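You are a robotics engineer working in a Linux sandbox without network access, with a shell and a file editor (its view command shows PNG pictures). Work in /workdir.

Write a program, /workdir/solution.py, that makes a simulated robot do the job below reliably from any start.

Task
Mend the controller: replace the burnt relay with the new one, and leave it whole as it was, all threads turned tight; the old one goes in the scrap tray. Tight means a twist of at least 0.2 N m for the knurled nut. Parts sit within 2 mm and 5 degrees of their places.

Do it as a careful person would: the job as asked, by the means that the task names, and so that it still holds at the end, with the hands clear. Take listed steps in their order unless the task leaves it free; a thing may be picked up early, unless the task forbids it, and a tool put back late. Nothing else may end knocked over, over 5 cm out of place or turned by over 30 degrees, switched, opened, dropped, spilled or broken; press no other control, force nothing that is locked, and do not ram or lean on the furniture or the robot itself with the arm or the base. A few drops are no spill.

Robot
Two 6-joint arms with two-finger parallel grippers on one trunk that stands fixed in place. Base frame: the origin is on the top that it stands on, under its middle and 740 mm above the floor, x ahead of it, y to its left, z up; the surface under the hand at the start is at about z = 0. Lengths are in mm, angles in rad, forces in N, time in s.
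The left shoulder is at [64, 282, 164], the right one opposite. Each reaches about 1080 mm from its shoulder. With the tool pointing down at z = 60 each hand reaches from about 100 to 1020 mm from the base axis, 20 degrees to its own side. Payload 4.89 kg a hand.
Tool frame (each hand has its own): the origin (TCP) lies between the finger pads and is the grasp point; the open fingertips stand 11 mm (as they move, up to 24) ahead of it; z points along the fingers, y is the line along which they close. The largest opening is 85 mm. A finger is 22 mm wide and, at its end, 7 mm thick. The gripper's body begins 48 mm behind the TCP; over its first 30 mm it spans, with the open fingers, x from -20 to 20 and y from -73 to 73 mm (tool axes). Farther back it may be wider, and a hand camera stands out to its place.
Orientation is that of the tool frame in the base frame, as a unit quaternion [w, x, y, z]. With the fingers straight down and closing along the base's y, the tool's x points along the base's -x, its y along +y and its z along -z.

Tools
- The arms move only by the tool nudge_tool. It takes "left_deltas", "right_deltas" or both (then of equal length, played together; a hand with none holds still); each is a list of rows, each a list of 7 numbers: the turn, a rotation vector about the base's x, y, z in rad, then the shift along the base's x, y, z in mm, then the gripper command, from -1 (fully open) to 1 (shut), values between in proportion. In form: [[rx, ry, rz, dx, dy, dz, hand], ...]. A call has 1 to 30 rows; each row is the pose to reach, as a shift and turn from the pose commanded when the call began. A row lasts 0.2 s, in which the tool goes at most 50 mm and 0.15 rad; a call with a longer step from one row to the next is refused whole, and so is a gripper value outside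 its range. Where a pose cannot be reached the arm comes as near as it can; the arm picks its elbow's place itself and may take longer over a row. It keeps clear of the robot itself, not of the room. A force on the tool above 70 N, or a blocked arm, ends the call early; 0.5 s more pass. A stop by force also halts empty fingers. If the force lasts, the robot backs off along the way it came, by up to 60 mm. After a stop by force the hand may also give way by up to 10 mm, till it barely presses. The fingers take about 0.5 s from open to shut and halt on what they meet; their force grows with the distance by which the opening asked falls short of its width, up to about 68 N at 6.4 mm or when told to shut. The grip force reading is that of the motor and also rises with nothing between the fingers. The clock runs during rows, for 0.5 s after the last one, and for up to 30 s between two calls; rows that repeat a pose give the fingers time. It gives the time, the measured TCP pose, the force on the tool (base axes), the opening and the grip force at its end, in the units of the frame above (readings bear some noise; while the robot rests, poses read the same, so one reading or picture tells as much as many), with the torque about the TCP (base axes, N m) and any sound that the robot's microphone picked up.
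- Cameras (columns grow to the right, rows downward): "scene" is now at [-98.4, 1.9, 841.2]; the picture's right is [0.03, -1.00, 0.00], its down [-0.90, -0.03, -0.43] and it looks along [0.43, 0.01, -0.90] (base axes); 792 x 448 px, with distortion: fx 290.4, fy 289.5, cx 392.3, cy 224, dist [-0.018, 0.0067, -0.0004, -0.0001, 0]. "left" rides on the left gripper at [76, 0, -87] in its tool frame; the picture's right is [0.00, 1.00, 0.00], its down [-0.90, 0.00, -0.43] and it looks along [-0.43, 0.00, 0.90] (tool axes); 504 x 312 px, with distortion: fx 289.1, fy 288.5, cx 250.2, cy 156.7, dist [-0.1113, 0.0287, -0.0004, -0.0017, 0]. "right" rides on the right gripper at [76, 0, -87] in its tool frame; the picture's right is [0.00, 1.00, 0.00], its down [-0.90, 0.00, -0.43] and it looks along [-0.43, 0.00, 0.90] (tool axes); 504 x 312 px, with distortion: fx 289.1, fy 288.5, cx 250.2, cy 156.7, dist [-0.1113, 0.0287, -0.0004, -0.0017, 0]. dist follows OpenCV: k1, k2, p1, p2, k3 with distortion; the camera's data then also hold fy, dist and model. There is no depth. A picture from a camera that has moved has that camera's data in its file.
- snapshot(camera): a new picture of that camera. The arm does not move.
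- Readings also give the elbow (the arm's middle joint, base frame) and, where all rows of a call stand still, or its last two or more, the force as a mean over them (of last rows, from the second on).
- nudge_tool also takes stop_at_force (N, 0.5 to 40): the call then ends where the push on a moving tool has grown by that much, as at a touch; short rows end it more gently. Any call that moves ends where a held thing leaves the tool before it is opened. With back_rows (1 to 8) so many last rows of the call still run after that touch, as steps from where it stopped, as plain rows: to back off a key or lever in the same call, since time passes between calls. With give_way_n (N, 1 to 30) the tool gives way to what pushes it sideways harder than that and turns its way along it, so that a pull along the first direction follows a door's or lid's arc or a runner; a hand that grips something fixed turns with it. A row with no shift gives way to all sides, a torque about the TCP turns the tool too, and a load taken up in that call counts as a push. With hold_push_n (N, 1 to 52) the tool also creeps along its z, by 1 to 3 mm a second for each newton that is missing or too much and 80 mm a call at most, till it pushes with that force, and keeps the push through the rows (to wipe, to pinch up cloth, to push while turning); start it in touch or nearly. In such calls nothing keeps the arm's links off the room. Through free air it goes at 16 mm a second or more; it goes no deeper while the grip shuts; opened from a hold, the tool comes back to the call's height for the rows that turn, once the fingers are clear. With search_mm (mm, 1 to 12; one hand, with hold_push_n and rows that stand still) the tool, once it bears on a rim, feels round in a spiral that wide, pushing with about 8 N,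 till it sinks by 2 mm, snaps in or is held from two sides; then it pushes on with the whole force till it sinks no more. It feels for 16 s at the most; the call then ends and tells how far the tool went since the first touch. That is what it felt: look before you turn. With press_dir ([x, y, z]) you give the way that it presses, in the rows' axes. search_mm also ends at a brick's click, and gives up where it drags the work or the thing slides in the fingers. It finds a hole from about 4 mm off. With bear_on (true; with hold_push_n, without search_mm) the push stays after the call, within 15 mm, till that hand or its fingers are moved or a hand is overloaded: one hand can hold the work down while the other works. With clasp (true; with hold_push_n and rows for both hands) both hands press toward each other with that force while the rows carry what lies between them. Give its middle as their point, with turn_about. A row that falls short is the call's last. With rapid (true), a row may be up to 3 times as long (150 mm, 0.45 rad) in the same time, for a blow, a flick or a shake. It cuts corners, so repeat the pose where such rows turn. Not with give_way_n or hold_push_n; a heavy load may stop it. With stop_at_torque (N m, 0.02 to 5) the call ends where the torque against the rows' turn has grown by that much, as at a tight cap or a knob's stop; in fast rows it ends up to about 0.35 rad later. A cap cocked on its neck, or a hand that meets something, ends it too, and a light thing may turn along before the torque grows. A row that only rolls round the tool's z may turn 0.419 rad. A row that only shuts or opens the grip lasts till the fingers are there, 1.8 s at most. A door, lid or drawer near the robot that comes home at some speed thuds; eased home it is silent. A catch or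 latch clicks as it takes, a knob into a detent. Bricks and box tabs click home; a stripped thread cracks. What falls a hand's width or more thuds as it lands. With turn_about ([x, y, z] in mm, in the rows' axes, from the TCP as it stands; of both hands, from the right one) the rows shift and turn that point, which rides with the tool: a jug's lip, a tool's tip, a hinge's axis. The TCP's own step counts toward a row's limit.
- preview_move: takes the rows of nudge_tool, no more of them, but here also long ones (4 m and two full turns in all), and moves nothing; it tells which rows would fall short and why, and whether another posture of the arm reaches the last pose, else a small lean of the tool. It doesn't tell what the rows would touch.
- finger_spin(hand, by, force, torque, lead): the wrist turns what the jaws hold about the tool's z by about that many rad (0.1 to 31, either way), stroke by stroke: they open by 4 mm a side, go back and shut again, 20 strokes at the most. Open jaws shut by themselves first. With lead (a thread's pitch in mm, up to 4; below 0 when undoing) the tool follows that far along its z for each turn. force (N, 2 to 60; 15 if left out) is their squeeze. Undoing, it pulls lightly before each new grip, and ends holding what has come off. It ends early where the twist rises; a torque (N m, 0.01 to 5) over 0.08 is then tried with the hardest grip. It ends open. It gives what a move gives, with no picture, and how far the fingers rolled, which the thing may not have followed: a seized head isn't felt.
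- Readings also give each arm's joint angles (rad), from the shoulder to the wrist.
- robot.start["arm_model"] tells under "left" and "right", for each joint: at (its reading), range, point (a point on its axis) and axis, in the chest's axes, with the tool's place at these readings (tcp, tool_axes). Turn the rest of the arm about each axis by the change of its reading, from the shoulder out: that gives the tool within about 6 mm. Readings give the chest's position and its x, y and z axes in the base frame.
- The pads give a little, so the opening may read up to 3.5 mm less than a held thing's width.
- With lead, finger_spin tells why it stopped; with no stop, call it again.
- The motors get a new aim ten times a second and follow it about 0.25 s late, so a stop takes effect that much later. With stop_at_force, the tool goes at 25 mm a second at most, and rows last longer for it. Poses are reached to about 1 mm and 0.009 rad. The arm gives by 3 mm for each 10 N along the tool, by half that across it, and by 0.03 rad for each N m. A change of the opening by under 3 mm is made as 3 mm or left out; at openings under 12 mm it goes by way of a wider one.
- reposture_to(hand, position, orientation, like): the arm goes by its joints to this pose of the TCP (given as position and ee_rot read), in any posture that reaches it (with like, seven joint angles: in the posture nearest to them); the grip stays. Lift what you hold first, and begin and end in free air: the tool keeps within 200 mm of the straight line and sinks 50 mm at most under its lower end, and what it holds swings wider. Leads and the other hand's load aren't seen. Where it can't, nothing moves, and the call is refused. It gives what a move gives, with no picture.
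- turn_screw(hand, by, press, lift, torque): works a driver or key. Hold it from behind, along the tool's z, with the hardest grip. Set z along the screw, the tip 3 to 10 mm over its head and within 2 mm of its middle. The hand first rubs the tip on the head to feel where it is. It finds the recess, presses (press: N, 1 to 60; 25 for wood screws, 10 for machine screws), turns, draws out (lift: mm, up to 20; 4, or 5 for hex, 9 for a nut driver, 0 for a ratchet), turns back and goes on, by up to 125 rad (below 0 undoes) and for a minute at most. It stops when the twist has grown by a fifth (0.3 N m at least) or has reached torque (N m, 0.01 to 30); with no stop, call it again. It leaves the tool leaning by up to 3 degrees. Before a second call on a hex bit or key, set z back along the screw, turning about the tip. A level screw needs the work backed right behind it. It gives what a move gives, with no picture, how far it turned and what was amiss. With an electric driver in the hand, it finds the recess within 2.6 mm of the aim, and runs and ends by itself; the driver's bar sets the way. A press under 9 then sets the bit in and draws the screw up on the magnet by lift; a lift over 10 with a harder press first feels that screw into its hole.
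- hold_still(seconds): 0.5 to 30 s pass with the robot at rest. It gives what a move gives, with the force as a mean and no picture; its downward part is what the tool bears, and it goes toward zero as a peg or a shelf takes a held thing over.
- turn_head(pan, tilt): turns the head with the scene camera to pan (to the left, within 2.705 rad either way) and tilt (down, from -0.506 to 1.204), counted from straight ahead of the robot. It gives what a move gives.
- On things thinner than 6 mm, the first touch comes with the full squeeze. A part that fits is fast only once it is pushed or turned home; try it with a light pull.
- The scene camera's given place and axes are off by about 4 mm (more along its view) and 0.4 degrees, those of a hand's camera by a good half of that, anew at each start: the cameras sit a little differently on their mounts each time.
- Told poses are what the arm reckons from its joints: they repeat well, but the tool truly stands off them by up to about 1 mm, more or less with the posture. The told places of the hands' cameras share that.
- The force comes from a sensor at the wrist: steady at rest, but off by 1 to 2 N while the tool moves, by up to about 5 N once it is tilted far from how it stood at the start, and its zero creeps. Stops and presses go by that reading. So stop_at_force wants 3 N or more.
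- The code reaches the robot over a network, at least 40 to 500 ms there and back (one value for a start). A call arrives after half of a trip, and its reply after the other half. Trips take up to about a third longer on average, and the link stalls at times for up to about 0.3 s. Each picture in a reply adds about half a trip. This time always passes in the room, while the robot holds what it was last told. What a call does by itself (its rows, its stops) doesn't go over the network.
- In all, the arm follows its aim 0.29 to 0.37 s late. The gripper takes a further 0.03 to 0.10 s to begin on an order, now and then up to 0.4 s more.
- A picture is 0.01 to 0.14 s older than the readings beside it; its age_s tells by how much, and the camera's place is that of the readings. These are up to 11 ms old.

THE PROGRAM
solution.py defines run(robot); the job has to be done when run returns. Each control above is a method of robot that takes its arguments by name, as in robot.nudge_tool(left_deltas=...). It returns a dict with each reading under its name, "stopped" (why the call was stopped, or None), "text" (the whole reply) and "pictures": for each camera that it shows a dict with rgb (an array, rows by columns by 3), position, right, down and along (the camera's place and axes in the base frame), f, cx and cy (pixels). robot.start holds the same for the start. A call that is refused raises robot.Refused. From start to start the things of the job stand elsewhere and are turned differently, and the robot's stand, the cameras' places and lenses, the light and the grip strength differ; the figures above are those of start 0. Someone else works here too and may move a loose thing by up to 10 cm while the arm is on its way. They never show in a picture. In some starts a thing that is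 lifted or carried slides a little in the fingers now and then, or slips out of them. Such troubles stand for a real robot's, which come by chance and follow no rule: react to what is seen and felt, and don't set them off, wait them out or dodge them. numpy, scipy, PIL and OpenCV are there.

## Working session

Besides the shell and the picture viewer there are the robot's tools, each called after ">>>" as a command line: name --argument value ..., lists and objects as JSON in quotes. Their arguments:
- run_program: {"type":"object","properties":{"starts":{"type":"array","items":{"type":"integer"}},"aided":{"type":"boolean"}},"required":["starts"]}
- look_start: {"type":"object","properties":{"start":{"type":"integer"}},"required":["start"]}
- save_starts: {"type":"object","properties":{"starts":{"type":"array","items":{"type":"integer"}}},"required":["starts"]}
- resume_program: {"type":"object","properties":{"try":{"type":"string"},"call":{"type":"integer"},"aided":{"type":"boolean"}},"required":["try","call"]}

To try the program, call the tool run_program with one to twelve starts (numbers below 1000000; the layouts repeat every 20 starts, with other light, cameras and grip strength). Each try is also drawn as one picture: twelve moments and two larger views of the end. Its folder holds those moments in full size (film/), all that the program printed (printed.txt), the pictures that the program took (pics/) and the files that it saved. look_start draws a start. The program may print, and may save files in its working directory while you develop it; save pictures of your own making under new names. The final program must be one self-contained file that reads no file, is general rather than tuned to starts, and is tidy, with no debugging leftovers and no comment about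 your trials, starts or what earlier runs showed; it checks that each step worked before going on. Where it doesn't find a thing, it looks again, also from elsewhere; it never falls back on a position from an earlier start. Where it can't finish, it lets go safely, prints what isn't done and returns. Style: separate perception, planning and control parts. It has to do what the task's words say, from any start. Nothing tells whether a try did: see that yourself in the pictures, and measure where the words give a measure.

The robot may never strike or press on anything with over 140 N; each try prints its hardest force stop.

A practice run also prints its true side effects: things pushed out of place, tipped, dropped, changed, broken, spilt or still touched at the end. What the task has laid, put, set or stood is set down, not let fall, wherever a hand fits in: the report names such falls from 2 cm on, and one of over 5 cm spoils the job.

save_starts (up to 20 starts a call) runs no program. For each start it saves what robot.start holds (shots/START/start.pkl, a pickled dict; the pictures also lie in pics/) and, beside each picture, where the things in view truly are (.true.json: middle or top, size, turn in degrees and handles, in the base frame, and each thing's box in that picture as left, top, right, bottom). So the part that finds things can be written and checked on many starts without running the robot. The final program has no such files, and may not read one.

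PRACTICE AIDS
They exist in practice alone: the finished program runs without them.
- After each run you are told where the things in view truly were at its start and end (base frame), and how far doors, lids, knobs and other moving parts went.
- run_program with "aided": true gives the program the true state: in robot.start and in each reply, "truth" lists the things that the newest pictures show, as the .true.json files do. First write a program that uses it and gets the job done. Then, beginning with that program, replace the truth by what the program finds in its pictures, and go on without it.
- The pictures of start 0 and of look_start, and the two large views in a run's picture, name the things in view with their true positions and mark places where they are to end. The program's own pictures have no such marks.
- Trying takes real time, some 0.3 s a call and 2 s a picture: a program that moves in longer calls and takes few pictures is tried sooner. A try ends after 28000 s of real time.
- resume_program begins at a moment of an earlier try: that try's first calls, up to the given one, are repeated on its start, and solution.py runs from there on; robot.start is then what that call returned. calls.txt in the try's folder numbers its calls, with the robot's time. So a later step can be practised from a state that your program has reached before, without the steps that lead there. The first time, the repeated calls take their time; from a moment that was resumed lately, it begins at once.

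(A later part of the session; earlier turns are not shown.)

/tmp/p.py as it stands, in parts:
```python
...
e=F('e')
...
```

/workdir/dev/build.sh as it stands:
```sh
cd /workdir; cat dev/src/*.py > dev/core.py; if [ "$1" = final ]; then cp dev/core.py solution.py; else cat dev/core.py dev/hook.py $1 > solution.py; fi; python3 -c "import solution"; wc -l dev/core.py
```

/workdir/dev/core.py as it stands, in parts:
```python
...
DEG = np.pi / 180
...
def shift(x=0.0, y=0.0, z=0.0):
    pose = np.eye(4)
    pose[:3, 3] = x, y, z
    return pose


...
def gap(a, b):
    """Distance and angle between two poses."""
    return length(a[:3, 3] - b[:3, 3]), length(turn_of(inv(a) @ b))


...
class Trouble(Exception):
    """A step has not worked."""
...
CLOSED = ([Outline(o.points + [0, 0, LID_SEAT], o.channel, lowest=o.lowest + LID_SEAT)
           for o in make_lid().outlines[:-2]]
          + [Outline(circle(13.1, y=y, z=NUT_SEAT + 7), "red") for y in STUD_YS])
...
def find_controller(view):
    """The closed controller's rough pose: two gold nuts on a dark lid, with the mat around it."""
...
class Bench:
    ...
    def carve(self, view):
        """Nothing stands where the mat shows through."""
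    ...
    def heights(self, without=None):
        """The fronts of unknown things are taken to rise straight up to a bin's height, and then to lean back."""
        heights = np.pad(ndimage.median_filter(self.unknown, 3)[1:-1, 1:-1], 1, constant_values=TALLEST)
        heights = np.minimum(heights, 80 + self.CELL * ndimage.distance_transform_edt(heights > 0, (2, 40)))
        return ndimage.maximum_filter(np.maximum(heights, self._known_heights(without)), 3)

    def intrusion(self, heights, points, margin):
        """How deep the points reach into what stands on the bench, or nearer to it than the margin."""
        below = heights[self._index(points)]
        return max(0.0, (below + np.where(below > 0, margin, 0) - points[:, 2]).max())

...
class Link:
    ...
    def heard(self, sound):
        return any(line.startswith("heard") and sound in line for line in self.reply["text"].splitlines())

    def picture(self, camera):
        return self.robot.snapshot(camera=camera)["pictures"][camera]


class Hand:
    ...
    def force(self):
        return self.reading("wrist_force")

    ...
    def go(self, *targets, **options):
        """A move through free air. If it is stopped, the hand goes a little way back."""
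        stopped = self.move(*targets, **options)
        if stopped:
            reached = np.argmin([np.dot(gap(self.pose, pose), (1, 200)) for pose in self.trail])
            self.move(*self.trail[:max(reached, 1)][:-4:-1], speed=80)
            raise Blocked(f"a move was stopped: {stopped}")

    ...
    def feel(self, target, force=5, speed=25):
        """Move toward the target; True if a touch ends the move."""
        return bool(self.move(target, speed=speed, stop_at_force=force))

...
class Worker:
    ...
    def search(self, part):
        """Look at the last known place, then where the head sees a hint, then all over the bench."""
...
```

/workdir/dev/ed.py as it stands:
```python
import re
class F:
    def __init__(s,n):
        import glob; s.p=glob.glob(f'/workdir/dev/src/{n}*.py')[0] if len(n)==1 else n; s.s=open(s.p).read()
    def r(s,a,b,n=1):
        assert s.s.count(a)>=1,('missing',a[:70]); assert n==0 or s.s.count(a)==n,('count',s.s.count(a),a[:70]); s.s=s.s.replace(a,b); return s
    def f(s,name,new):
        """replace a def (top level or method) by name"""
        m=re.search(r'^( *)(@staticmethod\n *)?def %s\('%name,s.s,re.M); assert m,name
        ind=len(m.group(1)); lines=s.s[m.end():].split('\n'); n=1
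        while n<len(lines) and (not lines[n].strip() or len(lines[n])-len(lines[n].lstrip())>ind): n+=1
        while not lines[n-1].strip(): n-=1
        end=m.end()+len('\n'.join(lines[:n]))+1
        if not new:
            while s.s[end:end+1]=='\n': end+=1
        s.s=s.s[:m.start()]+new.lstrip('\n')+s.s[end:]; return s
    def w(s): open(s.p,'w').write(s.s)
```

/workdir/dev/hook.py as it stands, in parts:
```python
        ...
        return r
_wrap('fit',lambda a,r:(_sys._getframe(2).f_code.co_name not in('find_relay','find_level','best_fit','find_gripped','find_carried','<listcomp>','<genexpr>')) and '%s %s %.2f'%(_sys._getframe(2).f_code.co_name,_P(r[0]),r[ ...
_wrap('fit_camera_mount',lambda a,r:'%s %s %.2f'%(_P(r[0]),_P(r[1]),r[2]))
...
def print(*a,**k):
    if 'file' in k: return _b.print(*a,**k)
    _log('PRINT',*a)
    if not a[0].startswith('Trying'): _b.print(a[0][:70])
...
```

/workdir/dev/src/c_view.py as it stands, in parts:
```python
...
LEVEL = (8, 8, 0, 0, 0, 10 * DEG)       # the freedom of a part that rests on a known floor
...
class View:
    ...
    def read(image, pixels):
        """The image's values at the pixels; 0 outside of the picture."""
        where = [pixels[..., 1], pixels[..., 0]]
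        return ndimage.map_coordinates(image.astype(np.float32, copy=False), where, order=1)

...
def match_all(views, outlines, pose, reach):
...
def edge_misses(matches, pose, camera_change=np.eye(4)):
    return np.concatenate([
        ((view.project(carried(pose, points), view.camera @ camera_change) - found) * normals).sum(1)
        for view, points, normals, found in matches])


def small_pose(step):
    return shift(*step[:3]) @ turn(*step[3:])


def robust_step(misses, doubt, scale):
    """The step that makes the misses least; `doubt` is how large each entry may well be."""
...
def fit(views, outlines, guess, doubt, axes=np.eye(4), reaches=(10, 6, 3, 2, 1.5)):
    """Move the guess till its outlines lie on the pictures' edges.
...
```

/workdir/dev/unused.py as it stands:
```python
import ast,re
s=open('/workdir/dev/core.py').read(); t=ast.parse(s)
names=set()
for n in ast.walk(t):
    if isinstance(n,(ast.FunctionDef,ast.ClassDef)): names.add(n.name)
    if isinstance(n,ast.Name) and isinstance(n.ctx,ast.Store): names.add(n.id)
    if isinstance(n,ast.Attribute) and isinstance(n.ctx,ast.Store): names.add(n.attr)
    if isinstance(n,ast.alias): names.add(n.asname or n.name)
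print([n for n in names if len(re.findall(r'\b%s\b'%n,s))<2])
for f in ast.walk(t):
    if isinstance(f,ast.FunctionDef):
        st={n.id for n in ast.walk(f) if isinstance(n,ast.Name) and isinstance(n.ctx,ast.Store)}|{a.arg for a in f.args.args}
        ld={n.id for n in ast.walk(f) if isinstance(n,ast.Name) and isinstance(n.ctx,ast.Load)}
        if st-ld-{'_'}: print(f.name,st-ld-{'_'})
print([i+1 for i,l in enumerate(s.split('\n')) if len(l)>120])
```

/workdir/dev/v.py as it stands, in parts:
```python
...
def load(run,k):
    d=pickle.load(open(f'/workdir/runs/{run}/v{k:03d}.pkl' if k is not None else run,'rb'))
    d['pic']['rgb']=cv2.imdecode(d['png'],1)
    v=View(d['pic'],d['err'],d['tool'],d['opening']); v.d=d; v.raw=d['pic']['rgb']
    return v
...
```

```bash
cd /workdir && KEEP=1 W=150 dev/L 037_start62 "TROUBLE the new relay does not" 8 40 | grep -v "^P v\|travel<look_around"; echo; KEEP=1 W=200 dev/L 037_start62 "TROUBLE something holds" 14 3
```

```text
C 456.1 press_home<insert<plug_in_new_relay l [320.1 59.4 66.5] e [0. -0.1 9.2] F [-4.4 0.3 24.] w 28.1 heard: snap
C 458.0 press_home<insert<plug_in_new_relay l [320. 59.4 66.5] e [-0.1 0. -2.] F [0.9 -0.4 -6.] w 28.1 
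C 459.8 press_home<insert<plug_in_new_relay l [320. 59.3 66.5] e [-0.1 -0.1 0.] F [-0.3 0.6 0.3] w 28.1 
C 461.1 set_opening<release<leave_seated l [320. 59.3 66.5] e [-0.1 -0.1 0.] F [0.1 -0.3 0.4] w 40.6 
C 462.9 settle<release<leave_seated l [320. 59.9 126.6] e [-0.3 -0. 0.1] F [0.2 0.1 -0.4] w 40.6 
 T new relay [320.0, 60.0, 42.0] -90.0 1 [25.0, 59.0]
 fit leave_seated [319.4 59.3 45.] r[0. 0. -1.3] 0.59
TROUBLE the new relay does not seem to sit right
C 466.1 feel<back_off l [319.4 60.2 172.] e [-1. -0.1 0.5] F [-0.1 -0.6 -0.1] w 40.6 
PRINT Trying again: the new relay does not seem to sit right.
 find_anyhow new relay [319.4 60.2 46.7] r[3.2 1.7 1.] tilt 4
C 491.8 travel<measure_base<plug_in_new_relay l [319.7 72. 135.1] e [-0.1 0.6 0.1] F [0.1 -0.5 -0.1] w 85.0 
 fit measure_base [320. 59.3 0.] r[0. 0. -0.] 0.88
C 493.7 travel<grip_in_place<plug_in_new_relay l [319.5 60. 125.3] e [-0.5 0.7 -0.3] F [-0.1 -0.1 0.4] w 43.7 
 fit refine [320.2 59.9 45.] r[0. 0. -0.] 0.95
C 495.8 settle<grasp<grip_in_place l [319.4 60. 87.5] e [-0.8 0.1 -0.1] F [0.1 0. 0.5] w 43.7 
C 497.6 feel<grasp<grip_in_place l [319.7 60.6 65.4] e [-0.5 0.7 -0.2] F [0.2 -0.2 1.1] w 43.7 
C 499.5 set_opening<close_on<grasp l [320. 60.6 65.6] e [-0.2 0.7 0.] F [1.4 0.3 1.7] w 28.1 
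 T new relay [320.0, 60.0, 42.0] -90.0 0 [24.0, 59.0]
 find_gripped new relay [0.4 0.1 20.6] d[-0.3 0.1 -0.]
C 500.9 feel<press_home<plug_in_new_relay l [320. 60.6 65.6] e [-0.1 0.9 -0.] F [1.6 0.4 1.8] w 28.1 
C 502.6 press_home<plug_in_new_relay l [320.1 60.5 65.6] e [-0. 0.8 2.5] F [-0.9 4.1 7.3] w 28.1 
C 504.2 press_home<plug_in_new_relay l [320.1 60.4 65.6] e [-0. 0.7 5.] F [-2.2 2.3 15.] w 28.1 
C 505.9 press_home<plug_in_new_relay l [320.1 60.4 65.6] e [-0. 0.7 7.5] F [-3.5 3.4 20.6] w 28.1 
C 507.5 press_home<plug_in_new_relay l [320.1 60.4 65.2] e [-0. 0.7 9.6] F [-5. 5.1 27.6] w 28.1 
C 509.2 press_home<plug_in_new_relay l [320. 60.4 65.1] e [-0.1 0.7 12.] F [-6.8 6. 34.1] w 28.1 
C 510.8 press_home<plug_in_new_relay l [320. 60.4 65.1] e [-0.1 0.7 14.5] F [-8.2 6.9 39.6] w 28.1 
C 512.5 press_home<plug_in_new_relay l [319.9 60.4 65.] e [-0.2 0.7 16.9] F [-10.1 8.4 47.5] w 28.1 
C 514.1 press_home<plug_in_new_relay l [319.9 60.4 65.] e [-0.2 0.7 19.4] F [-10.9 9.1 53.1] w 28.1 
C 515.8 press_home<plug_in_new_relay l [320. 60.4 65.] e [-0.1 0.7 21.9] F [-12.1 10.6 61.5] w 28.1 
C 518.0 press_home<plug_in_new_relay l [319.9 60.4 65.] e [-0.1 0. -2.] F [0.3 -0.3 -5.] w 28.1 
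C 520.0 press_home<plug_in_new_relay l [320. 60.4 65.] e [0. 0. 0.] F [-0.7 0.4 1.] w 28.1 
C 521.2 set_opening<release<leave_seated l [319.9 60.4 65.] e [-0.1 0. 0.] F [-0.2 -0.4 0.8] w 40.6 
C 523.1 settle<release<leave_seated l [319.5 60.9 125.1] e [-0.5 0.3 0.1] F [-0.3 -0.2 -0.7] w 40.6 
 T new relay [320.0, 60.0, 41.0] -90.0 0 [24.0, 58.0]
 fit leave_seated [320. 59.6 45.] r[0. 0. 0.2] 0.95

 find lid [457.1 429.3 24.5] r[0. 0. 29.]
C 580.4 travel<pick<fetch l [457.5 429.5 135.2] e [0.4 0.2 0.3] F [0. -0.6 0.1] w 50.7 
P v054 left pick<fetch<put_back
 T finned lid [450.0, 444.0, 34.0] -61.0 0 [0.0, 67.0]
 find lid [450.8 443.2 24.5] r[0. 0. 29.]
C 582.8 settle<grasp<pick l [451. 443. 97.1] e [0.2 -0.2 0.2] F [0. 0.1 0.4] w 50.7 
C 584.6 feel<grasp<pick l [451.2 443.1 74.7] e [0.4 -0.1 -0.2] F [-0.4 0.2 0.4] w 50.7 
C 586.5 set_opening<close_on<grasp l [451.2 443.1 75.] e [0.4 -0.1 0.1] F [-0.3 -0.1 -0.2] w 35.9 
P v055 left note_load<close_on<grasp
 find_gripped lid [0.8 -0.5 50.5] d[0.5 -0.5 0.]
C 587.8 feel<lift<pick l [451.3 443.1 74.9] e [0. 0. 0.] F [-0.6 -0.2 0.6] w 35.9 TOUCH
C 588.8 feel<lift<pick l [451.2 443. 74.9] e [0.4 -0.2 0.] F [-0.8 0.3 -0.2] w 35.9 
C 590.1 set_opening<release<lift l [451.1 444. 75.] e [0.3 0.8 0.1] F [-0.1 -0.2 -0.3] w 48.0 
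C 591.9 settle<release<lift l [450.4 443.9 135.4] e [-0.4 0.7 0.5] F [-0.7 0.1 -0.5] w 48.0 
TROUBLE something holds back the lid
C 594.8 feel<back_off l [450.8 443.8 180.1] e [-0. 0.6 0.2] F [-0.6 -0.1 -0.7] w 48.0 
PRINT Trying again: something holds back the lid.
C 598.2 travel<look_around<look_for l [459.3 455.6 190.2] e [-0.1 0.1 0.2] F [-0.4 -0.7 0.] w 85.0 
```

```bash
cd /workdir && python3 - <<'E'
import glob,re
for f in sorted(glob.glob('runs/03[67]*/log.txt')):
    L=open(f).read().split('\n'); o=[]
    for i,l in enumerate(L):
        if re.match(r'C \S+ (feel<)?press_home',l):
            m=re.findall(r'\[(.*?)\]',l); o.append('%s/%.0f%s'%(m[0].split()[2],float(m[2].split()[2]),'*'*('snap' in l)))
        if o and 'T new relay' in l: print(f[5:16],' '.join(o[-8:-2]),l[-14:]); break
E
```

```text
036_start20 71.6/5 70.7/11 69.9/14 67.8/17 65.8/17* 65.7/24 1 [24.0, 58.0]
036_start42 71.6/21 70.3/27 70.2/31 69.7/37 69.2/42 65.4/39* 0 [24.0, 58.0]
036_start47 72.2/10 71.6/15 70.7/20 69.9/24 69.3/31 65.7/28* 0 [24.0, 58.0]
036_start52 72.4/9 72./15 70.8/20 70.3/24 69.6/30 65.9/30* 0 [24.0, 58.0]
036_start55 72.1/6 71.6/11 70.9/16 69.8/21 67.2/20 65.9/25* 0 [24.0, 58.0]
036_start56 72./6 71.8/12 71.2/17 70.2/22 69.7/27 67./27* 0 [25.0, 59.0]
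036_start57 72./11 71.5/16 70.7/21 70.2/26 69.5/32 65.9/29* 0 [24.0, 58.0]
036_start58 74.9/6 74.7/11 74.2/17 73./21 72.5/26 69.1/23* 0 [25.0, 59.0]
036_start59 72.3/6 71.9/12 70.8/17 70./21 66.5/19* 66.3/22 0 [24.0, 58.0]
036_start6/ 71.8/5 71.6/10 71.3/16 70.2/21 69.3/27 66.2/24* 0 [25.0, 59.0]
036_start61 72.9/17 72.6/23 72.1/27 71.6/32 70.6/38 66.9/35* 0 [24.0, 58.0]
036_start65 71.9/5 71.4/10 70.7/15 69.9/20 68.2/24 66.3/25* 0 [25.0, 59.0]
037_start57 72.1/9 71.7/15 71.3/21 70.6/25 69.7/31 66.3/29* 0 [24.0, 59.0]
037_start59 71.7/6 71.5/11 70.1/16 69.5/21 67./20 65.9/24* 0 [24.0, 58.0]
037_start62 72.3/5 71.9/11 71.1/16 70.5/20 69.5/26 66.5/24* 1 [25.0, 59.0]
037_start63 71.4/10 71./15 70.4/20 69.6/26 69./32 65.4/28* 1 [24.0, 59.0]
037_start64 71.2/15 70.8/21 70.1/26 69.5/32 69./37 65.1/34* 0 [24.0, 58.0]
037_start68 72.2/6 71.8/12 70.8/15 69.7/21 66.1/19* 65.9/22 0 [24.0, 58.0]
037_start69 71.2/17 70.8/22 69.9/27 69.4/33 68.8/38 64.7/36* 0 [24.0, 58.0]
037_start70 72./11 71.6/16 70.7/21 70./26 67.2/27 65.7/37* 0 [24.0, 58.0]
037_start71 72./9 71.4/16 70.9/21 70.1/27 69.7/31 65.9/29* 1 [24.0, 59.0]
037_start74 72.1/6 71.6/12 70.4/16 69.6/22 66.4/18* 65.9/24 0 [24.0, 58.0]
037_start76 71.9/17 71.6/23 70.8/28 70.4/33 70./38 65.8/35* 0 [24.0, 58.0]
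```

```bash
cd /workdir/dev && cat > e25.py <<'E'
from ed import F
F('c').f('fit_camera_mount','''
def fit_camera_mount(views, outlines, pose):
    """How the camera truly sits on the hand, the pose of a level part seen from several sides, and its edge share."""
    doubt = [*LEVEL, 3, 3, 3, 0.4 * DEG, 0.4 * DEG, 0.4 * DEG]
    error = np.eye(4)
    for chosen, reach in zip([outlines[:1]] * 3 + [outlines] * 3, (12, 8, 4, 2, 1.5, 1.5)):
        matches, _ = match_all([view.corrected(error) for view in views], chosen, pose, reach)
        step = robust_step(lambda s: edge_misses(matches, pose @ small_pose(s[:6]), small_pose(s[6:])),
                           doubt, reach / 3)
        pose, error = pose @ small_pose(step[:6]), error @ small_pose(step[6:])
    return (error, *fit([view.corrected(error) for view in views], outlines, pose, LEVEL, reaches=(1.5,)))
''').r('''    def __init__(self, picture, mount_error=None, tool=None, opening=None):
        camera = shift(*picture["position"])
        camera[:3, :3] = np.array([picture[key] for key in ("right", "down", "along")]).T
        self.told_camera = camera
        self.camera = camera if mount_error is None else camera @ mount_error
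''','''    def __init__(self, picture, mount_error=None, tool=None, opening=None):
        camera = shift(*picture["position"])
        camera[:3, :3] = np.array([picture[key] for key in ("right", "down", "along")]).T
        self.camera = camera if mount_error is None else camera @ mount_error
''').r('''    def project(self, points, camera=None):''','''    def corrected(self, mount_error):
        view = copy.copy(self)
        view.camera = self.camera @ mount_error
        return view

    def project(self, points, camera=None):''').w()
F('a').r('import contextlib\n','import contextlib\nimport copy\n').w()
F('h').r('''        for guess in [pose for pose in map(find_controller, views) if pose is not None] + [rough]:
            error, pose, share = fit_camera_mount(views, CLOSED, guess)
            if share > 0.82:
                break
        else:
            raise Trouble("the controller does not look as expected")
        self.left.mount_error = error
''','''        guesses = [rough] + [guess for guess in map(find_controller, views) if guess is not None]
        error, pose, share = max((fit_camera_mount(views, CLOSED, guess) for guess in guesses),
                                 key=lambda entry: entry[2])
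        if share < 0.8:
            raise Trouble("the controller does not look as expected")
        self.left.mount_error = self.left.mount_error @ error
''').r('''            self.bench.carve(view)
        self.search(self.tray)''','''            self.bench.carve(view.corrected(error))
        self.search(self.tray)''').r('''        snapped = self.link.heard("snap")
        for _ in range(14):
            push = hand.force[2] - slack
            if push > 54 or (snapped and push > 20):
                break
            hand.go(shift(z=-2.5) @ hand.aim, speed=8, rest=2)
            snapped = snapped or self.link.heard("snap")
''','''        snapped, enough = False, 54.0
        for _ in range(16):
            push = hand.force[2] - slack
            if self.link.heard("snap"):
                snapped, enough = True, np.clip(push + 9, 28, enough)
            if push > enough:
                break
            hand.go(shift(z=-2.5) @ hand.aim, speed=8, rest=2)
''').w()
F('g').r('''        if hand.feel(shift(z=max(self.bench.intrusion(self.bench.heights(part), body, 5), 12)) @ start, 6):
''','''        clear = shift(z=max(self.bench.intrusion(self.bench.heights(part), body, 5), 12)) @ start
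        if hand.feel(clear, 6) and hand.feel(clear, 7):
''').w()
E
python e25.py && bash build.sh && python unused.py; cat > t27.py <<'E'
from v import *
# capture range of the survey fit under extra mount errors
rng=np.random.default_rng(1); bad=0;n=0
for run in ['037_start71','037_start73','037_start74','032_start15','037_start69','032_start45']:
    V=[load(run,k) for k in range(2,7)]; rough=find_controller(load(run,1))
    def survey(V,rough):
        G=[rough]+[g for g in map(find_controller,V) if g is not None]
        R=[fit_camera_mount(V,CLOSED,g) for g in G]; return max(R,key=lambda e:e[2]),R
    (e,p,s),_=survey(V,rough); V=[v.corrected(e) for v in V]; o=[]
    for _ in range(10):
        d=rng.normal(size=6)*[2.5,2.5,7,.4*DEG,.4*DEG,.4*DEG]; W=[v.corrected(small_pose(d)) for v in V]
        (e2,p2,s2),R=survey(W,shift(*rng.normal(size=2)*8)@p); n+=1
        o.append('%d/%d'%(sum(r[2]>s-.02 for r in R),len(R)))
        if s2<s-.02 or gap(p,p2)[0]>.2: print('  bad',d[:3],'%.2f %.1f'%(s2,gap(p,p2)[0]))
    print(run,'%.2f'%s,*o)
E
time python t27.py
```

```text
2057 dev/core.py
[]
[]
037_start71 0.97 4/6 6/6 5/6 4/6 2/6 6/6 4/6 5/6 6/6 6/6
037_start73 0.98 5/5 5/6 6/6 5/6 6/6 1/5 6/6 6/6 6/6 5/6
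037_start74 0.97 5/6 5/6 5/6 6/6 6/6 5/6 6/6 6/6 6/6 6/6
032_start15 0.97 4/6 5/6 4/6 6/6 1/6 6/6 6/6 1/6 2/6 5/6
  bad [ 1.1  1.9 14.9] 0.59 0.3
037_start69 0.96 6/6 1/6 3/4 5/6 1/6 5/6 0/5 6/6 6/6 6/6
032_start45 0.95 6/6 5/5 6/6 5/6 4/6 5/5 4/6 5/6 6/6 6/6
real	0m53.448s
user	0m52.557s
sys	0m0.134s
```

```bash
cd /workdir/dev && cat > e26.py <<'E'
from ed import F
F('c').r('''    for chosen, reach in zip([outlines[:1]] * 3 + [outlines] * 3, (12, 8, 4, 2, 1.5, 1.5)):
''','''    for reach in (24, 18, 12, 8, 5, 3, 2, 1.5, 1.5):
        chosen = [outline for outline in outlines if np.ptp(outline.points[:, 0]) >= reach]
''').w()
E
python e26.py && bash build.sh && time python t27.py
```

```text
2058 dev/core.py
037_start71 0.97 6/6 6/6 6/6 5/6 6/6 6/6 6/6 6/6 6/6 6/6
037_start73 0.98 5/5 6/6 6/6 6/6 6/6 4/5 6/6 6/6 6/6 6/6
037_start74 0.97 6/6 6/6 5/6 6/6 6/6 6/6 6/6 6/6 6/6 6/6
032_start15 0.97 6/6 6/6 6/6 6/6 6/6 6/6 6/6 4/6 5/6 6/6
037_start69 0.96 6/6 5/6 4/4 6/6 5/6 6/6 4/5 6/6 6/6 6/6
032_start45 0.95 6/6 5/5 6/6 6/6 6/6 5/5 6/6 6/6 6/6 6/6
real	1m25.782s
user	1m24.502s
sys	0m0.201s
```

```bash
cd /workdir/dev && cat > e27.py <<'E'
from ed import F
F('c').r('''        chosen = [outline for outline in outlines if np.ptp(outline.points[:, 0]) >= reach]
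        matches, _ = match_all([view.corrected(error) for view in views], chosen, pose, reach)
''','''        wide_enough = [outline for outline in outlines if np.ptp(outline.points[:, 0]) > 0.9 * reach]
        matches, _ = match_all([view.corrected(error) for view in views], wide_enough, pose, reach)
''').w()
E
python e27.py && sed -i "s/not in('find_relay',/not in('fit_camera_mount','find_relay',/" hook.py && bash build.sh
```

```text
2058 dev/core.py
```

>>> run_program --starts '[73,77,78,79,80,81,82,83,84,85,86,87]' --aided true

```text
start 73: the program ran to its end; ended at 1025 s after 536 calls; force stops 0; side effects: none; picture: runs/038_start73/film.png
truly, at the start (base frame, mm): finned lid middle [320.0, 110.0, 56.0], turned -90.0 degrees; new relay middle [412.0, 199.0, 14.0], turned 143.0 degrees; knurled nut middle [320.0, 182.0, 78.0], turned -90.0 degrees; knurled nut middle [320.0, 38.0, 78.0], turned -90.0 degrees; scrap tray top [344.0, -120.0, 4.0], turned -75.0 degrees; leaflet middle [597.0, 206.0, 133.0], turned -82.0 degrees; heat sink middle [610.0, -256.0, 14.0], turned -91.0 degrees; parts bin middle [640.0, -255.0, 35.0], turned -91.0 degrees; heat sink middle [669.0, -255.0, 14.0], turned -92.0 degrees; scrap tray middle [344.0, -120.0, 11.0], turned -75.0 degrees; capacitor middle [595.0, -378.0, 23.0], turned -88.0 degrees; capacitor middle [638.0, -378.0, 23.0], turned -87.0 degrees; parts bin middle [640.0, -400.0, 35.0], turned -88.0 degrees; capacitor middle [597.0, -424.0, 23.0], turned -90.0 degrees; capacitor middle [640.0, -423.0, 23.0], turned -88.0 degrees; controller base middle [320.0, 110.0, 44.0], turned -90.0 degrees
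truly, at the end (base frame, mm): finned lid middle [320.0, 109.0, 55.0], turned -90.0 degrees; knurled nut middle [320.0, 182.0, 78.0], turned 152.0 degrees; knurled nut middle [537.0, -102.0, 13.0], turned 19.0 degrees; burnt relay middle [345.0, -120.0, 21.0], turned -90.0 degrees; scrap tray top [344.0, -120.0, 4.0], turned -75.0 degrees; capacitor middle [597.0, -424.0, 23.0], turned -90.0 degrees; capacitor middle [595.0, -378.0, 23.0], turned -88.0 degrees; capacitor middle [640.0, -423.0, 23.0], turned -88.0 degrees; parts bin middle [640.0, -400.0, 35.0], turned -88.0 degrees; capacitor middle [638.0, -378.0, 23.0], turned -87.0 degrees; leaflet middle [597.0, 206.0, 133.0], turned -82.0 degrees
Giving up: the nut cannot be found. Not done: screw a nut tight; check

start 77: the program ran to its end; ended at 932 s after 447 calls; force stops 0; side effects: none; picture: runs/038_start77/film.png
truly, at the start (base frame, mm): finned lid middle [320.0, 110.0, 56.0], turned -90.0 degrees; new relay middle [414.0, 236.0, 14.0], turned 144.0 degrees; knurled nut middle [320.0, 182.0, 78.0], turned -90.0 degrees; knurled nut middle [320.0, 38.0, 78.0], turned -90.0 degrees; scrap tray top [396.0, -141.0, 4.0], turned -58.0 degrees; leaflet middle [587.0, 63.0, 133.0], turned -91.0 degrees; parts bin middle [640.0, -255.0, 35.0], turned -91.0 degrees; heat sink middle [610.0, -256.0, 14.0], turned -91.0 degrees; heat sink middle [669.0, -255.0, 14.0], turned -92.0 degrees; scrap tray middle [396.0, -141.0, 11.0], turned -58.0 degrees; capacitor middle [595.0, -378.0, 23.0], turned -88.0 degrees; capacitor middle [638.0, -379.0, 23.0], turned -87.0 degrees; parts bin middle [640.0, -400.0, 35.0], turned -88.0 degrees; capacitor middle [597.0, -424.0, 23.0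], turned -90.0 degrees; capacitor middle [640.0, -424.0, 23.0], turned -88.0 degrees; controller base middle [320.0, 110.0, 44.0], turned -90.0 degrees
truly, at the end (base frame, mm): finned lid middle [320.0, 110.0, 55.0], turned -90.0 degrees; knurled nut middle [320.0, 182.0, 78.0], turned -107.0 degrees; knurled nut middle [320.0, 38.0, 78.0], turned -41.0 degrees; burnt relay middle [396.0, -142.0, 21.0], turned -90.0 degrees; scrap tray top [396.0, -141.0, 4.0], turned -58.0 degrees; capacitor middle [597.0, -424.0, 23.0], turned -90.0 degrees; capacitor middle [595.0, -378.0, 23.0], turned -88.0 degrees; capacitor middle [640.0, -424.0, 23.0], turned -88.0 degrees; parts bin middle [640.0, -400.0, 35.0], turned -88.0 degrees; capacitor middle [638.0, -379.0, 23.0], turned -87.0 degrees
The relay is replaced and the controller is closed and tight.

start 78: the program ran to its end; ended at 1066 s after 482 calls; force stops 0; side effects: none; picture: runs/038_start78/film.png
truly, at the start (base frame, mm): finned lid middle [270.0, 10.0, 56.0], turned -90.0 degrees; new relay middle [379.0, 95.0, 14.0], turned 175.0 degrees; knurled nut middle [270.0, 82.0, 78.0], turned -90.0 degrees; knurled nut middle [270.0, -62.0, 78.0], turned -90.0 degrees; scrap tray top [346.0, -263.0, 4.0], turned -63.0 degrees; leaflet middle [547.0, 73.0, 133.0], turned -87.0 degrees; heat sink middle [560.0, -356.0, 14.0], turned -91.0 degrees; parts bin middle [590.0, -355.0, 35.0], turned -91.0 degrees; heat sink middle [619.0, -355.0, 14.0], turned -92.0 degrees; scrap tray middle [346.0, -263.0, 11.0], turned -63.0 degrees; capacitor middle [545.0, -478.0, 23.0], turned -88.0 degrees; controller base middle [270.0, 10.0, 44.0], turned -90.0 degrees; capacitor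 middle [588.0, -479.0, 23.0], turned -87.0 degrees; parts bin middle [590.0, -500.0, 35.0], turned -88.0 degrees; capacitor middle [547.0, -524.0, 23.0], turned -90.0 degrees; capacitor middle [590.0, -524.0, 23.0], turned -88.0 degrees
truly, at the end (base frame, mm): finned lid middle [269.0, 9.0, 55.0], turned -90.0 degrees; knurled nut middle [270.0, 82.0, 78.0], turned -176.0 degrees; knurled nut middle [270.0, -62.0, 78.0], turned -166.0 degrees; burnt relay middle [346.0, -262.0, 21.0], turned -90.0 degrees; scrap tray top [346.0, -263.0, 4.0], turned -63.0 degrees; capacitor middle [547.0, -524.0, 23.0], turned -90.0 degrees; capacitor middle [545.0, -478.0, 23.0], turned -88.0 degrees; capacitor middle [590.0, -524.0, 23.0], turned -88.0 degrees; capacitor middle [588.0, -479.0, 23.0], turned -87.0 degrees; parts bin middle [590.0, -500.0, 35.0], turned -88.0 degrees; heat sink middle [560.0, -356.0, 14.0], turned -91.0 degrees; parts bin middle [590.0, -355.0, 35.0], turned -91.0 degrees; heat sink middle [619.0, -355.0, 14.0], turned -92.0 degrees; scrap tray middle [346.0, -263.0, 11.0], turned -63.0 degrees
The relay is replaced and the controller is closed and tight.

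start 79: the program ran to its end; ended at 783 s after 409 calls; force stops 0; side effects: none; picture: runs/038_start79/film.png
truly, at the start (base frame, mm): finned lid middle [320.0, 110.0, 56.0], turned -90.0 degrees; new relay middle [436.0, 91.0, 14.0], turned 97.0 degrees; knurled nut middle [320.0, 182.0, 78.0], turned -90.0 degrees; knurled nut middle [320.0, 38.0, 78.0], turned -90.0 degrees; scrap tray top [437.0, -113.0, 4.0], turned -86.0 degrees; parts bin middle [640.0, -255.0, 35.0], turned -91.0 degrees; heat sink middle [610.0, -256.0, 14.0], turned -91.0 degrees; heat sink middle [669.0, -255.0, 14.0], turned -92.0 degrees; leaflet middle [632.0, 59.0, 133.0], turned -92.0 degrees; capacitor middle [638.0, -379.0, 23.0], turned -87.0 degrees; capacitor middle [595.0, -378.0, 23.0], turned -88.0 degrees; scrap tray middle [437.0, -113.0, 11.0], turned -86.0 degrees; parts bin middle [640.0, -400.0, 35.0], turned -88.0 degrees; capacitor middle [640.0, -424.0, 23.0], turned -88.0 degrees; capacitor middle [597.0, -424.0, 23.0], turned -90.0 degrees
truly, at the end (base frame, mm): finned lid middle [319.0, 109.0, 55.0], turned -90.0 degrees; knurled nut middle [320.0, 182.0, 78.0], turned -142.0 degrees; knurled nut middle [320.0, 38.0, 78.0], turned -23.0 degrees; burnt relay middle [437.0, -112.0, 21.0], turned -90.0 degrees; scrap tray top [437.0, -113.0, 4.0], turned -86.0 degrees; capacitor middle [597.0, -424.0, 23.0], turned -90.0 degrees; capacitor middle [595.0, -378.0, 23.0], turned -88.0 degrees; capacitor middle [640.0, -424.0, 23.0], turned -88.0 degrees; parts bin middle [640.0, -400.0, 35.0], turned -88.0 degrees; capacitor middle [638.0, -379.0, 23.0], turned -87.0 degrees
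The relay is replaced and the controller is closed and tight.

start 80: the program ran to its end; ended at 748 s after 408 calls; force stops 0; side effects: none; picture: runs/038_start80/film.png
truly, at the start (base frame, mm): finned lid middle [270.0, 60.0, 56.0], turned -90.0 degrees; new relay middle [154.0, 68.0, 14.0], turned -125.0 degrees; knurled nut middle [270.0, 132.0, 78.0], turned -90.0 degrees; knurled nut middle [270.0, -12.0, 78.0], turned -90.0 degrees; scrap tray top [254.0, -179.0, 4.0], turned -62.0 degrees; leaflet middle [525.0, 173.0, 133.0], turned -89.0 degrees; parts bin middle [590.0, -305.0, 35.0], turned -91.0 degrees; heat sink middle [619.0, -305.0, 14.0], turned -92.0 degrees; heat sink middle [560.0, -306.0, 14.0], turned -91.0 degrees; capacitor middle [588.0, -429.0, 23.0], turned -87.0 degrees; capacitor middle [545.0, -428.0, 23.0], turned -88.0 degrees; parts bin middle [590.0, -450.0, 35.0], turned -88.0 degrees; capacitor middle [590.0, -474.0, 23.0], turned -88.0 degrees; capacitor middle [547.0, -474.0, 23.0], turned -90.0 degrees; controller base middle [270.0, 60.0, 44.0], turned -90.0 degrees; final check list middle [1010.0, -110.0, 60.0], its own corners [[1120.0, -177.0, 60.0], [1110.0, -29.0, 60.0], [900.0, -44.0, 60.0], [910.0, -191.0, 60.0]], 100% lying open
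truly, at the end (base frame, mm): finned lid middle [269.0, 60.0, 55.0], turned -90.0 degrees; knurled nut middle [270.0, 132.0, 78.0], turned 107.0 degrees; knurled nut middle [270.0, -12.0, 78.0], turned -22.0 degrees; burnt relay middle [256.0, -179.0, 21.0], turned -90.0 degrees; scrap tray top [254.0, -179.0, 4.0], turned -62.0 degrees; capacitor middle [547.0, -474.0, 23.0], turned -90.0 degrees; capacitor middle [545.0, -428.0, 23.0], turned -88.0 degrees; capacitor middle [590.0, -474.0, 23.0], turned -88.0 degrees; capacitor middle [588.0, -429.0, 23.0], turned -87.0 degrees; parts bin middle [590.0, -450.0, 35.0], turned -88.0 degrees; heat sink middle [560.0, -306.0, 14.0], turned -91.0 degrees; parts bin middle [590.0, -305.0, 35.0], turned -91.0 degrees; heat sink middle [619.0, -305.0, 14.0], turned -92.0 degrees; leaflet middle [525.0, 173.0, 133.0], turned -89.0 degrees
The relay is replaced and the controller is closed and tight.

start 81: the program ran to its end; ended at 792 s after 415 calls; force stops 0; side effects: none; picture: runs/038_start81/film.png
truly, at the start (base frame, mm): finned lid middle [270.0, 60.0, 56.0], turned -90.0 degrees; new relay middle [393.0, -4.0, 14.0], turned 10.0 degrees; knurled nut middle [270.0, 132.0, 78.0], turned -90.0 degrees; knurled nut middle [270.0, -12.0, 78.0], turned -90.0 degrees; scrap tray top [298.0, -182.0, 4.0], turned -66.0 degrees; leaflet middle [547.0, 73.0, 133.0], turned -88.0 degrees; parts bin middle [590.0, -305.0, 35.0], turned -91.0 degrees; heat sink middle [560.0, -306.0, 14.0], turned -91.0 degrees; heat sink middle [619.0, -305.0, 14.0], turned -92.0 degrees; scrap tray middle [298.0, -182.0, 11.0], turned -66.0 degrees; capacitor middle [545.0, -428.0, 23.0], turned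 -88.0 degrees; capacitor middle [588.0, -428.0, 23.0], turned -87.0 degrees
truly, at the end (base frame, mm): finned lid middle [270.0, 61.0, 55.0], turned -90.0 degrees; knurled nut middle [270.0, 132.0, 78.0], turned -60.0 degrees; knurled nut middle [270.0, -12.0, 78.0], turned -168.0 degrees; burnt relay middle [298.0, -180.0, 21.0], turned -90.0 degrees; scrap tray top [298.0, -182.0, 4.0], turned -66.0 degrees; capacitor middle [547.0, -474.0, 23.0], turned -90.0 degrees; capacitor middle [545.0, -428.0, 23.0], turned -88.0 degrees; capacitor middle [590.0, -473.0, 23.0], turned -88.0 degrees; capacitor middle [588.0, -428.0, 23.0], turned -87.0 degrees; parts bin middle [590.0, -450.0, 35.0], turned -88.0 degrees; heat sink middle [560.0, -306.0, 14.0], turned -91.0 degrees; parts bin middle [590.0, -305.0, 35.0], turned -91.0 degrees; heat sink middle [619.0, -305.0, 14.0], turned -92.0 degrees
The relay is replaced and the controller is closed and tight.

start 82: the program ran to its end; ended at 882 s after 454 calls; force stops 0; side effects: none; picture: runs/038_start82/film.png
truly, at the start (base frame, mm): finned lid middle [320.0, 60.0, 56.0], turned -90.0 degrees; new relay middle [226.0, 230.0, 14.0], turned -178.0 degrees; knurled nut middle [320.0, 132.0, 78.0], turned -90.0 degrees; knurled nut middle [320.0, -12.0, 78.0], turned -90.0 degrees; scrap tray top [438.0, 114.0, 4.0], turned 98.0 degrees; leaflet middle [616.0, 19.0, 133.0], turned -92.0 degrees; heat sink middle [610.0, -306.0, 14.0], turned -91.0 degrees; parts bin middle [640.0, -305.0, 35.0], turned -91.0 degrees; heat sink middle [669.0, -305.0, 14.0], turned -92.0 degrees; capacitor middle [595.0, -428.0, 23.0], turned -88.0 degrees; capacitor middle [638.0, -428.0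, 23.0], turned -87.0 degrees; parts bin middle [640.0, -450.0, 35.0], turned -88.0 degrees; capacitor middle [597.0, -474.0, 23.0], turned -90.0 degrees; scrap tray middle [438.0, 114.0, 11.0], turned 98.0 degrees; controller base middle [320.0, 60.0, 44.0], turned -90.0 degrees; capacitor middle [640.0, -473.0, 23.0], turned -88.0 degrees
truly, at the end (base frame, mm): finned lid middle [319.0, 60.0, 55.0], turned -90.0 degrees; knurled nut middle [320.0, 132.0, 78.0], turned -10.0 degrees; knurled nut middle [320.0, -12.0, 78.0], turned -128.0 degrees; burnt relay middle [438.0, 115.0, 21.0], turned -90.0 degrees; scrap tray top [438.0, 114.0, 4.0], turned 98.0 degrees; capacitor middle [597.0, -474.0, 23.0], turned -90.0 degrees; capacitor middle [595.0, -428.0, 23.0], turned -88.0 degrees; capacitor middle [640.0, -473.0, 23.0], turned -88.0 degrees; capacitor middle [638.0, -428.0, 23.0], turned -87.0 degrees; parts bin middle [640.0, -450.0, 35.0], turned -88.0 degrees; heat sink middle [610.0, -306.0, 14.0], turned -91.0 degrees; parts bin middle [640.0, -305.0, 35.0], turned -91.0 degrees
The relay is replaced and the controller is closed and tight.

start 83: the program ran to its end; ended at 979 s after 534 calls; force stops 0; side effects: none; picture: runs/038_start83/film.png
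truly, at the start (base frame, mm): finned lid middle [320.0, 110.0, 56.0], turned -90.0 degrees; new relay middle [428.0, 80.0, 14.0], turned -179.0 degrees; knurled nut middle [320.0, 182.0, 78.0], turned -90.0 degrees; knurled nut middle [320.0, 38.0, 78.0], turned -90.0 degrees; scrap tray top [392.0, -162.0, 4.0], turned -115.0 degrees; leaflet middle [596.0, 182.0, 133.0], turned -85.0 degrees; heat sink middle [610.0, -256.0, 14.0], turned -91.0 degrees; parts bin middle [640.0, -255.0, 35.0], turned -91.0 degrees; scrap tray middle [392.0, -162.0, 11.0], turned -115.0 degrees; heat sink middle [669.0, -255.0, 14.0], turned -92.0 degrees; capacitor middle [595.0, -378.0, 23.0], turned -88.0 degrees; capacitor middle [638.0, -378.0, 23.0], turned -87.0 degrees; controller base middle [320.0, 110.0, 44.0], turned -90.0 degrees; parts bin middle [640.0, -400.0, 35.0], turned -88.0 degrees; capacitor middle [597.0, -424.0, 23.0], turned -90.0 degrees; capacitor middle [640.0, -423.0, 23.0], turned -88.0 degrees
truly, at the end (base frame, mm): finned lid middle [320.0, 109.0, 55.0], turned -90.0 degrees; knurled nut middle [320.0, 182.0, 78.0], turned 58.0 degrees; knurled nut middle [320.0, 38.0, 78.0], turned 136.0 degrees; burnt relay middle [392.0, -160.0, 21.0], turned -90.0 degrees; scrap tray top [392.0, -162.0, 4.0], turned -115.0 degrees; capacitor middle [597.0, -424.0, 23.0], turned -90.0 degrees; capacitor middle [595.0, -378.0, 23.0], turned -88.0 degrees; capacitor middle [640.0, -423.0, 23.0], turned -88.0 degrees; parts bin middle [640.0, -400.0, 35.0], turned -88.0 degrees; capacitor middle [638.0, -378.0, 23.0], turned -87.0 degrees
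The relay is replaced and the controller is closed and tight.

start 84: the program ran to its end; ended at 822 s after 447 calls; force stops 0; side effects: none; picture: runs/038_start84/film.png
truly, at the start (base frame, mm): finned lid middle [320.0, 110.0, 56.0], turned -90.0 degrees; new relay middle [471.0, 261.0, 14.0], turned 28.0 degrees; knurled nut middle [320.0, 182.0, 78.0], turned -90.0 degrees; knurled nut middle [320.0, 38.0, 78.0], turned -90.0 degrees; scrap tray top [333.0, -191.0, 4.0], turned -71.0 degrees; leaflet middle [640.0, 214.0, 133.0], turned -88.0 degrees; heat sink middle [610.0, -256.0, 14.0], turned -91.0 degrees; parts bin middle [640.0, -255.0, 35.0], turned -91.0 degrees; heat sink middle [669.0, -255.0, 14.0], turned -92.0 degrees; capacitor middle [595.0, -378.0, 23.0], turned -88.0 degrees; scrap tray middle [333.0, -191.0, 11.0], turned -71.0 degrees; capacitor middle [638.0, -378.0, 23.0], turned -87.0 degrees; parts bin middle [640.0, -400.0, 35.0], turned -88.0 degrees; capacitor middle [597.0, -424.0, 23.0], turned -90.0 degrees; controller base middle [320.0, 110.0, 44.0], turned -90.0 degrees; capacitor middle [640.0, -423.0, 23.0], turned -88.0 degrees
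truly, at the end (base frame, mm): finned lid middle [319.0, 110.0, 55.0], turned -90.0 degrees; knurled nut middle [320.0, 182.0, 78.0], turned -171.0 degrees; knurled nut middle [320.0, 38.0, 78.0], turned -42.0 degrees; burnt relay middle [333.0, -190.0, 21.0], turned -90.0 degrees; scrap tray top [333.0, -191.0, 4.0], turned -71.0 degrees; capacitor middle [597.0, -424.0, 23.0], turned -90.0 degrees; capacitor middle [595.0, -378.0, 23.0], turned -88.0 degrees; capacitor middle [640.0, -423.0, 23.0], turned -88.0 degrees; parts bin middle [640.0, -400.0, 35.0], turned -88.0 degrees; capacitor middle [638.0, -378.0, 23.0], turned -87.0 degrees
The relay is replaced and the controller is closed and tight.

start 85: the program ran to its end; ended at 928 s after 473 calls; force stops 0; side effects: none; picture: runs/038_start85/film.png
truly, at the start (base frame, mm): finned lid middle [220.0, 60.0, 56.0], turned -90.0 degrees; new relay middle [186.0, 279.0, 14.0], turned -155.0 degrees; knurled nut middle [220.0, 132.0, 78.0], turned -90.0 degrees; knurled nut middle [220.0, -12.0, 78.0], turned -90.0 degrees; scrap tray top [237.0, -203.0, 4.0], turned -80.0 degrees; leaflet middle [484.0, 145.0, 133.0], turned -92.0 degrees; parts bin middle [540.0, -305.0, 35.0], turned -91.0 degrees; heat sink middle [569.0, -305.0, 14.0], turned -92.0 degrees; heat sink middle [510.0, -306.0, 14.0], turned -91.0 degrees; capacitor middle [538.0, -429.0, 23.0], turned -87.0 degrees; capacitor middle [495.0, -428.0, 23.0], turned -88.0 degrees; parts bin middle [540.0, -450.0, 35.0], turned -88.0 degrees; capacitor middle [540.0, -474.0, 23.0], turned -88.0 degrees; capacitor middle [497.0, -474.0, 23.0], turned -90.0 degrees
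truly, at the end (base frame, mm): finned lid middle [220.0, 60.0, 55.0], turned -90.0 degrees; knurled nut middle [220.0, 132.0, 78.0], turned 103.0 degrees; knurled nut middle [220.0, -12.0, 78.0], turned -43.0 degrees; burnt relay middle [240.0, -201.0, 21.0], turned -90.0 degrees; scrap tray top [237.0, -203.0, 4.0], turned -80.0 degrees; capacitor middle [497.0, -474.0, 23.0], turned -90.0 degrees; capacitor middle [495.0, -428.0, 23.0], turned -88.0 degrees; capacitor middle [540.0, -474.0, 23.0], turned -88.0 degrees; parts bin middle [540.0, -450.0, 35.0], turned -88.0 degrees; capacitor middle [538.0, -429.0, 23.0], turned -87.0 degrees; heat sink middle [510.0, -306.0, 14.0], turned -91.0 degrees; parts bin middle [540.0, -305.0, 35.0], turned -91.0 degrees; heat sink middle [569.0, -305.0, 14.0], turned -92.0 degrees
The relay is replaced and the controller is closed and tight.

start 86: the program ran to its end; ended at 934 s after 526 calls; force stops 0; side effects: none; picture: runs/038_start86/film.png
truly, at the start (base frame, mm): finned lid middle [270.0, 110.0, 56.0], turned -90.0 degrees; knurled nut middle [270.0, 182.0, 78.0], turned -90.0 degrees; knurled nut middle [270.0, 38.0, 78.0], turned -90.0 degrees; scrap tray top [339.0, -86.0, 4.0], turned -78.0 degrees; leaflet middle [554.0, 60.0, 133.0], turned -86.0 degrees; parts bin middle [590.0, -255.0, 35.0], turned -91.0 degrees; heat sink middle [560.0, -256.0, 14.0], turned -91.0 degrees; heat sink middle [619.0, -255.0, 14.0], turned -92.0 degrees; scrap tray middle [339.0, -86.0, 11.0], turned -78.0 degrees; capacitor middle [545.0, -378.0, 23.0], turned -88.0 degrees; capacitor middle [588.0, -378.0, 23.0], turned -87.0 degrees; parts bin middle [590.0, -400.0, 35.0], turned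 -88.0 degrees; capacitor middle [547.0, -424.0, 23.0], turned -90.0 degrees; capacitor middle [590.0, -423.0, 23.0], turned -88.0 degrees
truly, at the end (base frame, mm): finned lid middle [270.0, 110.0, 55.0], turned -90.0 degrees; knurled nut middle [270.0, 182.0, 78.0], turned -151.0 degrees; knurled nut middle [270.0, 38.0, 78.0], turned -126.0 degrees; burnt relay middle [339.0, -87.0, 21.0], turned -90.0 degrees; scrap tray top [339.0, -86.0, 4.0], turned -78.0 degrees; capacitor middle [547.0, -424.0, 23.0], turned -90.0 degrees; capacitor middle [545.0, -378.0, 23.0], turned -88.0 degrees; capacitor middle [590.0, -423.0, 23.0], turned -88.0 degrees; parts bin middle [590.0, -400.0, 35.0], turned -88.0 degrees; capacitor middle [588.0, -378.0, 23.0], turned -87.0 degrees; heat sink middle [560.0, -256.0, 14.0], turned -91.0 degrees
The relay is replaced and the controller is closed and tight.

start 87: the program ran to its end; ended at 720 s after 401 calls; force stops 0; side effects: none; picture: runs/038_start87/film.png
truly, at the start (base frame, mm): finned lid middle [320.0, 110.0, 56.0], turned -90.0 degrees; new relay middle [427.0, 173.0, 14.0], turned -88.0 degrees; knurled nut middle [320.0, 182.0, 78.0], turned -90.0 degrees; knurled nut middle [320.0, 38.0, 78.0], turned -90.0 degrees; scrap tray top [374.0, -128.0, 4.0], turned -101.0 degrees; heat sink middle [610.0, -256.0, 14.0], turned -91.0 degrees; parts bin middle [640.0, -255.0, 35.0], turned -91.0 degrees; heat sink middle [669.0, -255.0, 14.0], turned -92.0 degrees; scrap tray middle [374.0, -128.0, 11.0], turned -101.0 degrees; leaflet middle [613.0, 149.0, 133.0], turned -84.0 degrees; capacitor middle [595.0, -378.0, 23.0], turned -88.0 degrees; capacitor middle [638.0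, -379.0, 23.0], turned -87.0 degrees; parts bin middle [640.0, -400.0, 35.0], turned -88.0 degrees; capacitor middle [597.0, -424.0, 23.0], turned -90.0 degrees; capacitor middle [640.0, -424.0, 23.0], turned -88.0 degrees; controller base middle [320.0, 110.0, 44.0], turned -90.0 degrees
truly, at the end (base frame, mm): finned lid middle [320.0, 110.0, 55.0], turned -90.0 degrees; knurled nut middle [320.0, 182.0, 78.0], turned 10.0 degrees; knurled nut middle [320.0, 38.0, 78.0], turned -38.0 degrees; burnt relay middle [374.0, -128.0, 21.0], turned -90.0 degrees; scrap tray top [374.0, -128.0, 4.0], turned -101.0 degrees; capacitor middle [597.0, -424.0, 23.0], turned -90.0 degrees; capacitor middle [595.0, -378.0, 23.0], turned -88.0 degrees; capacitor middle [640.0, -424.0, 23.0], turned -88.0 degrees; parts bin middle [640.0, -400.0, 35.0], turned -88.0 degrees; capacitor middle [638.0, -379.0, 23.0], turned -87.0 degrees
The relay is replaced and the controller is closed and tight.
```

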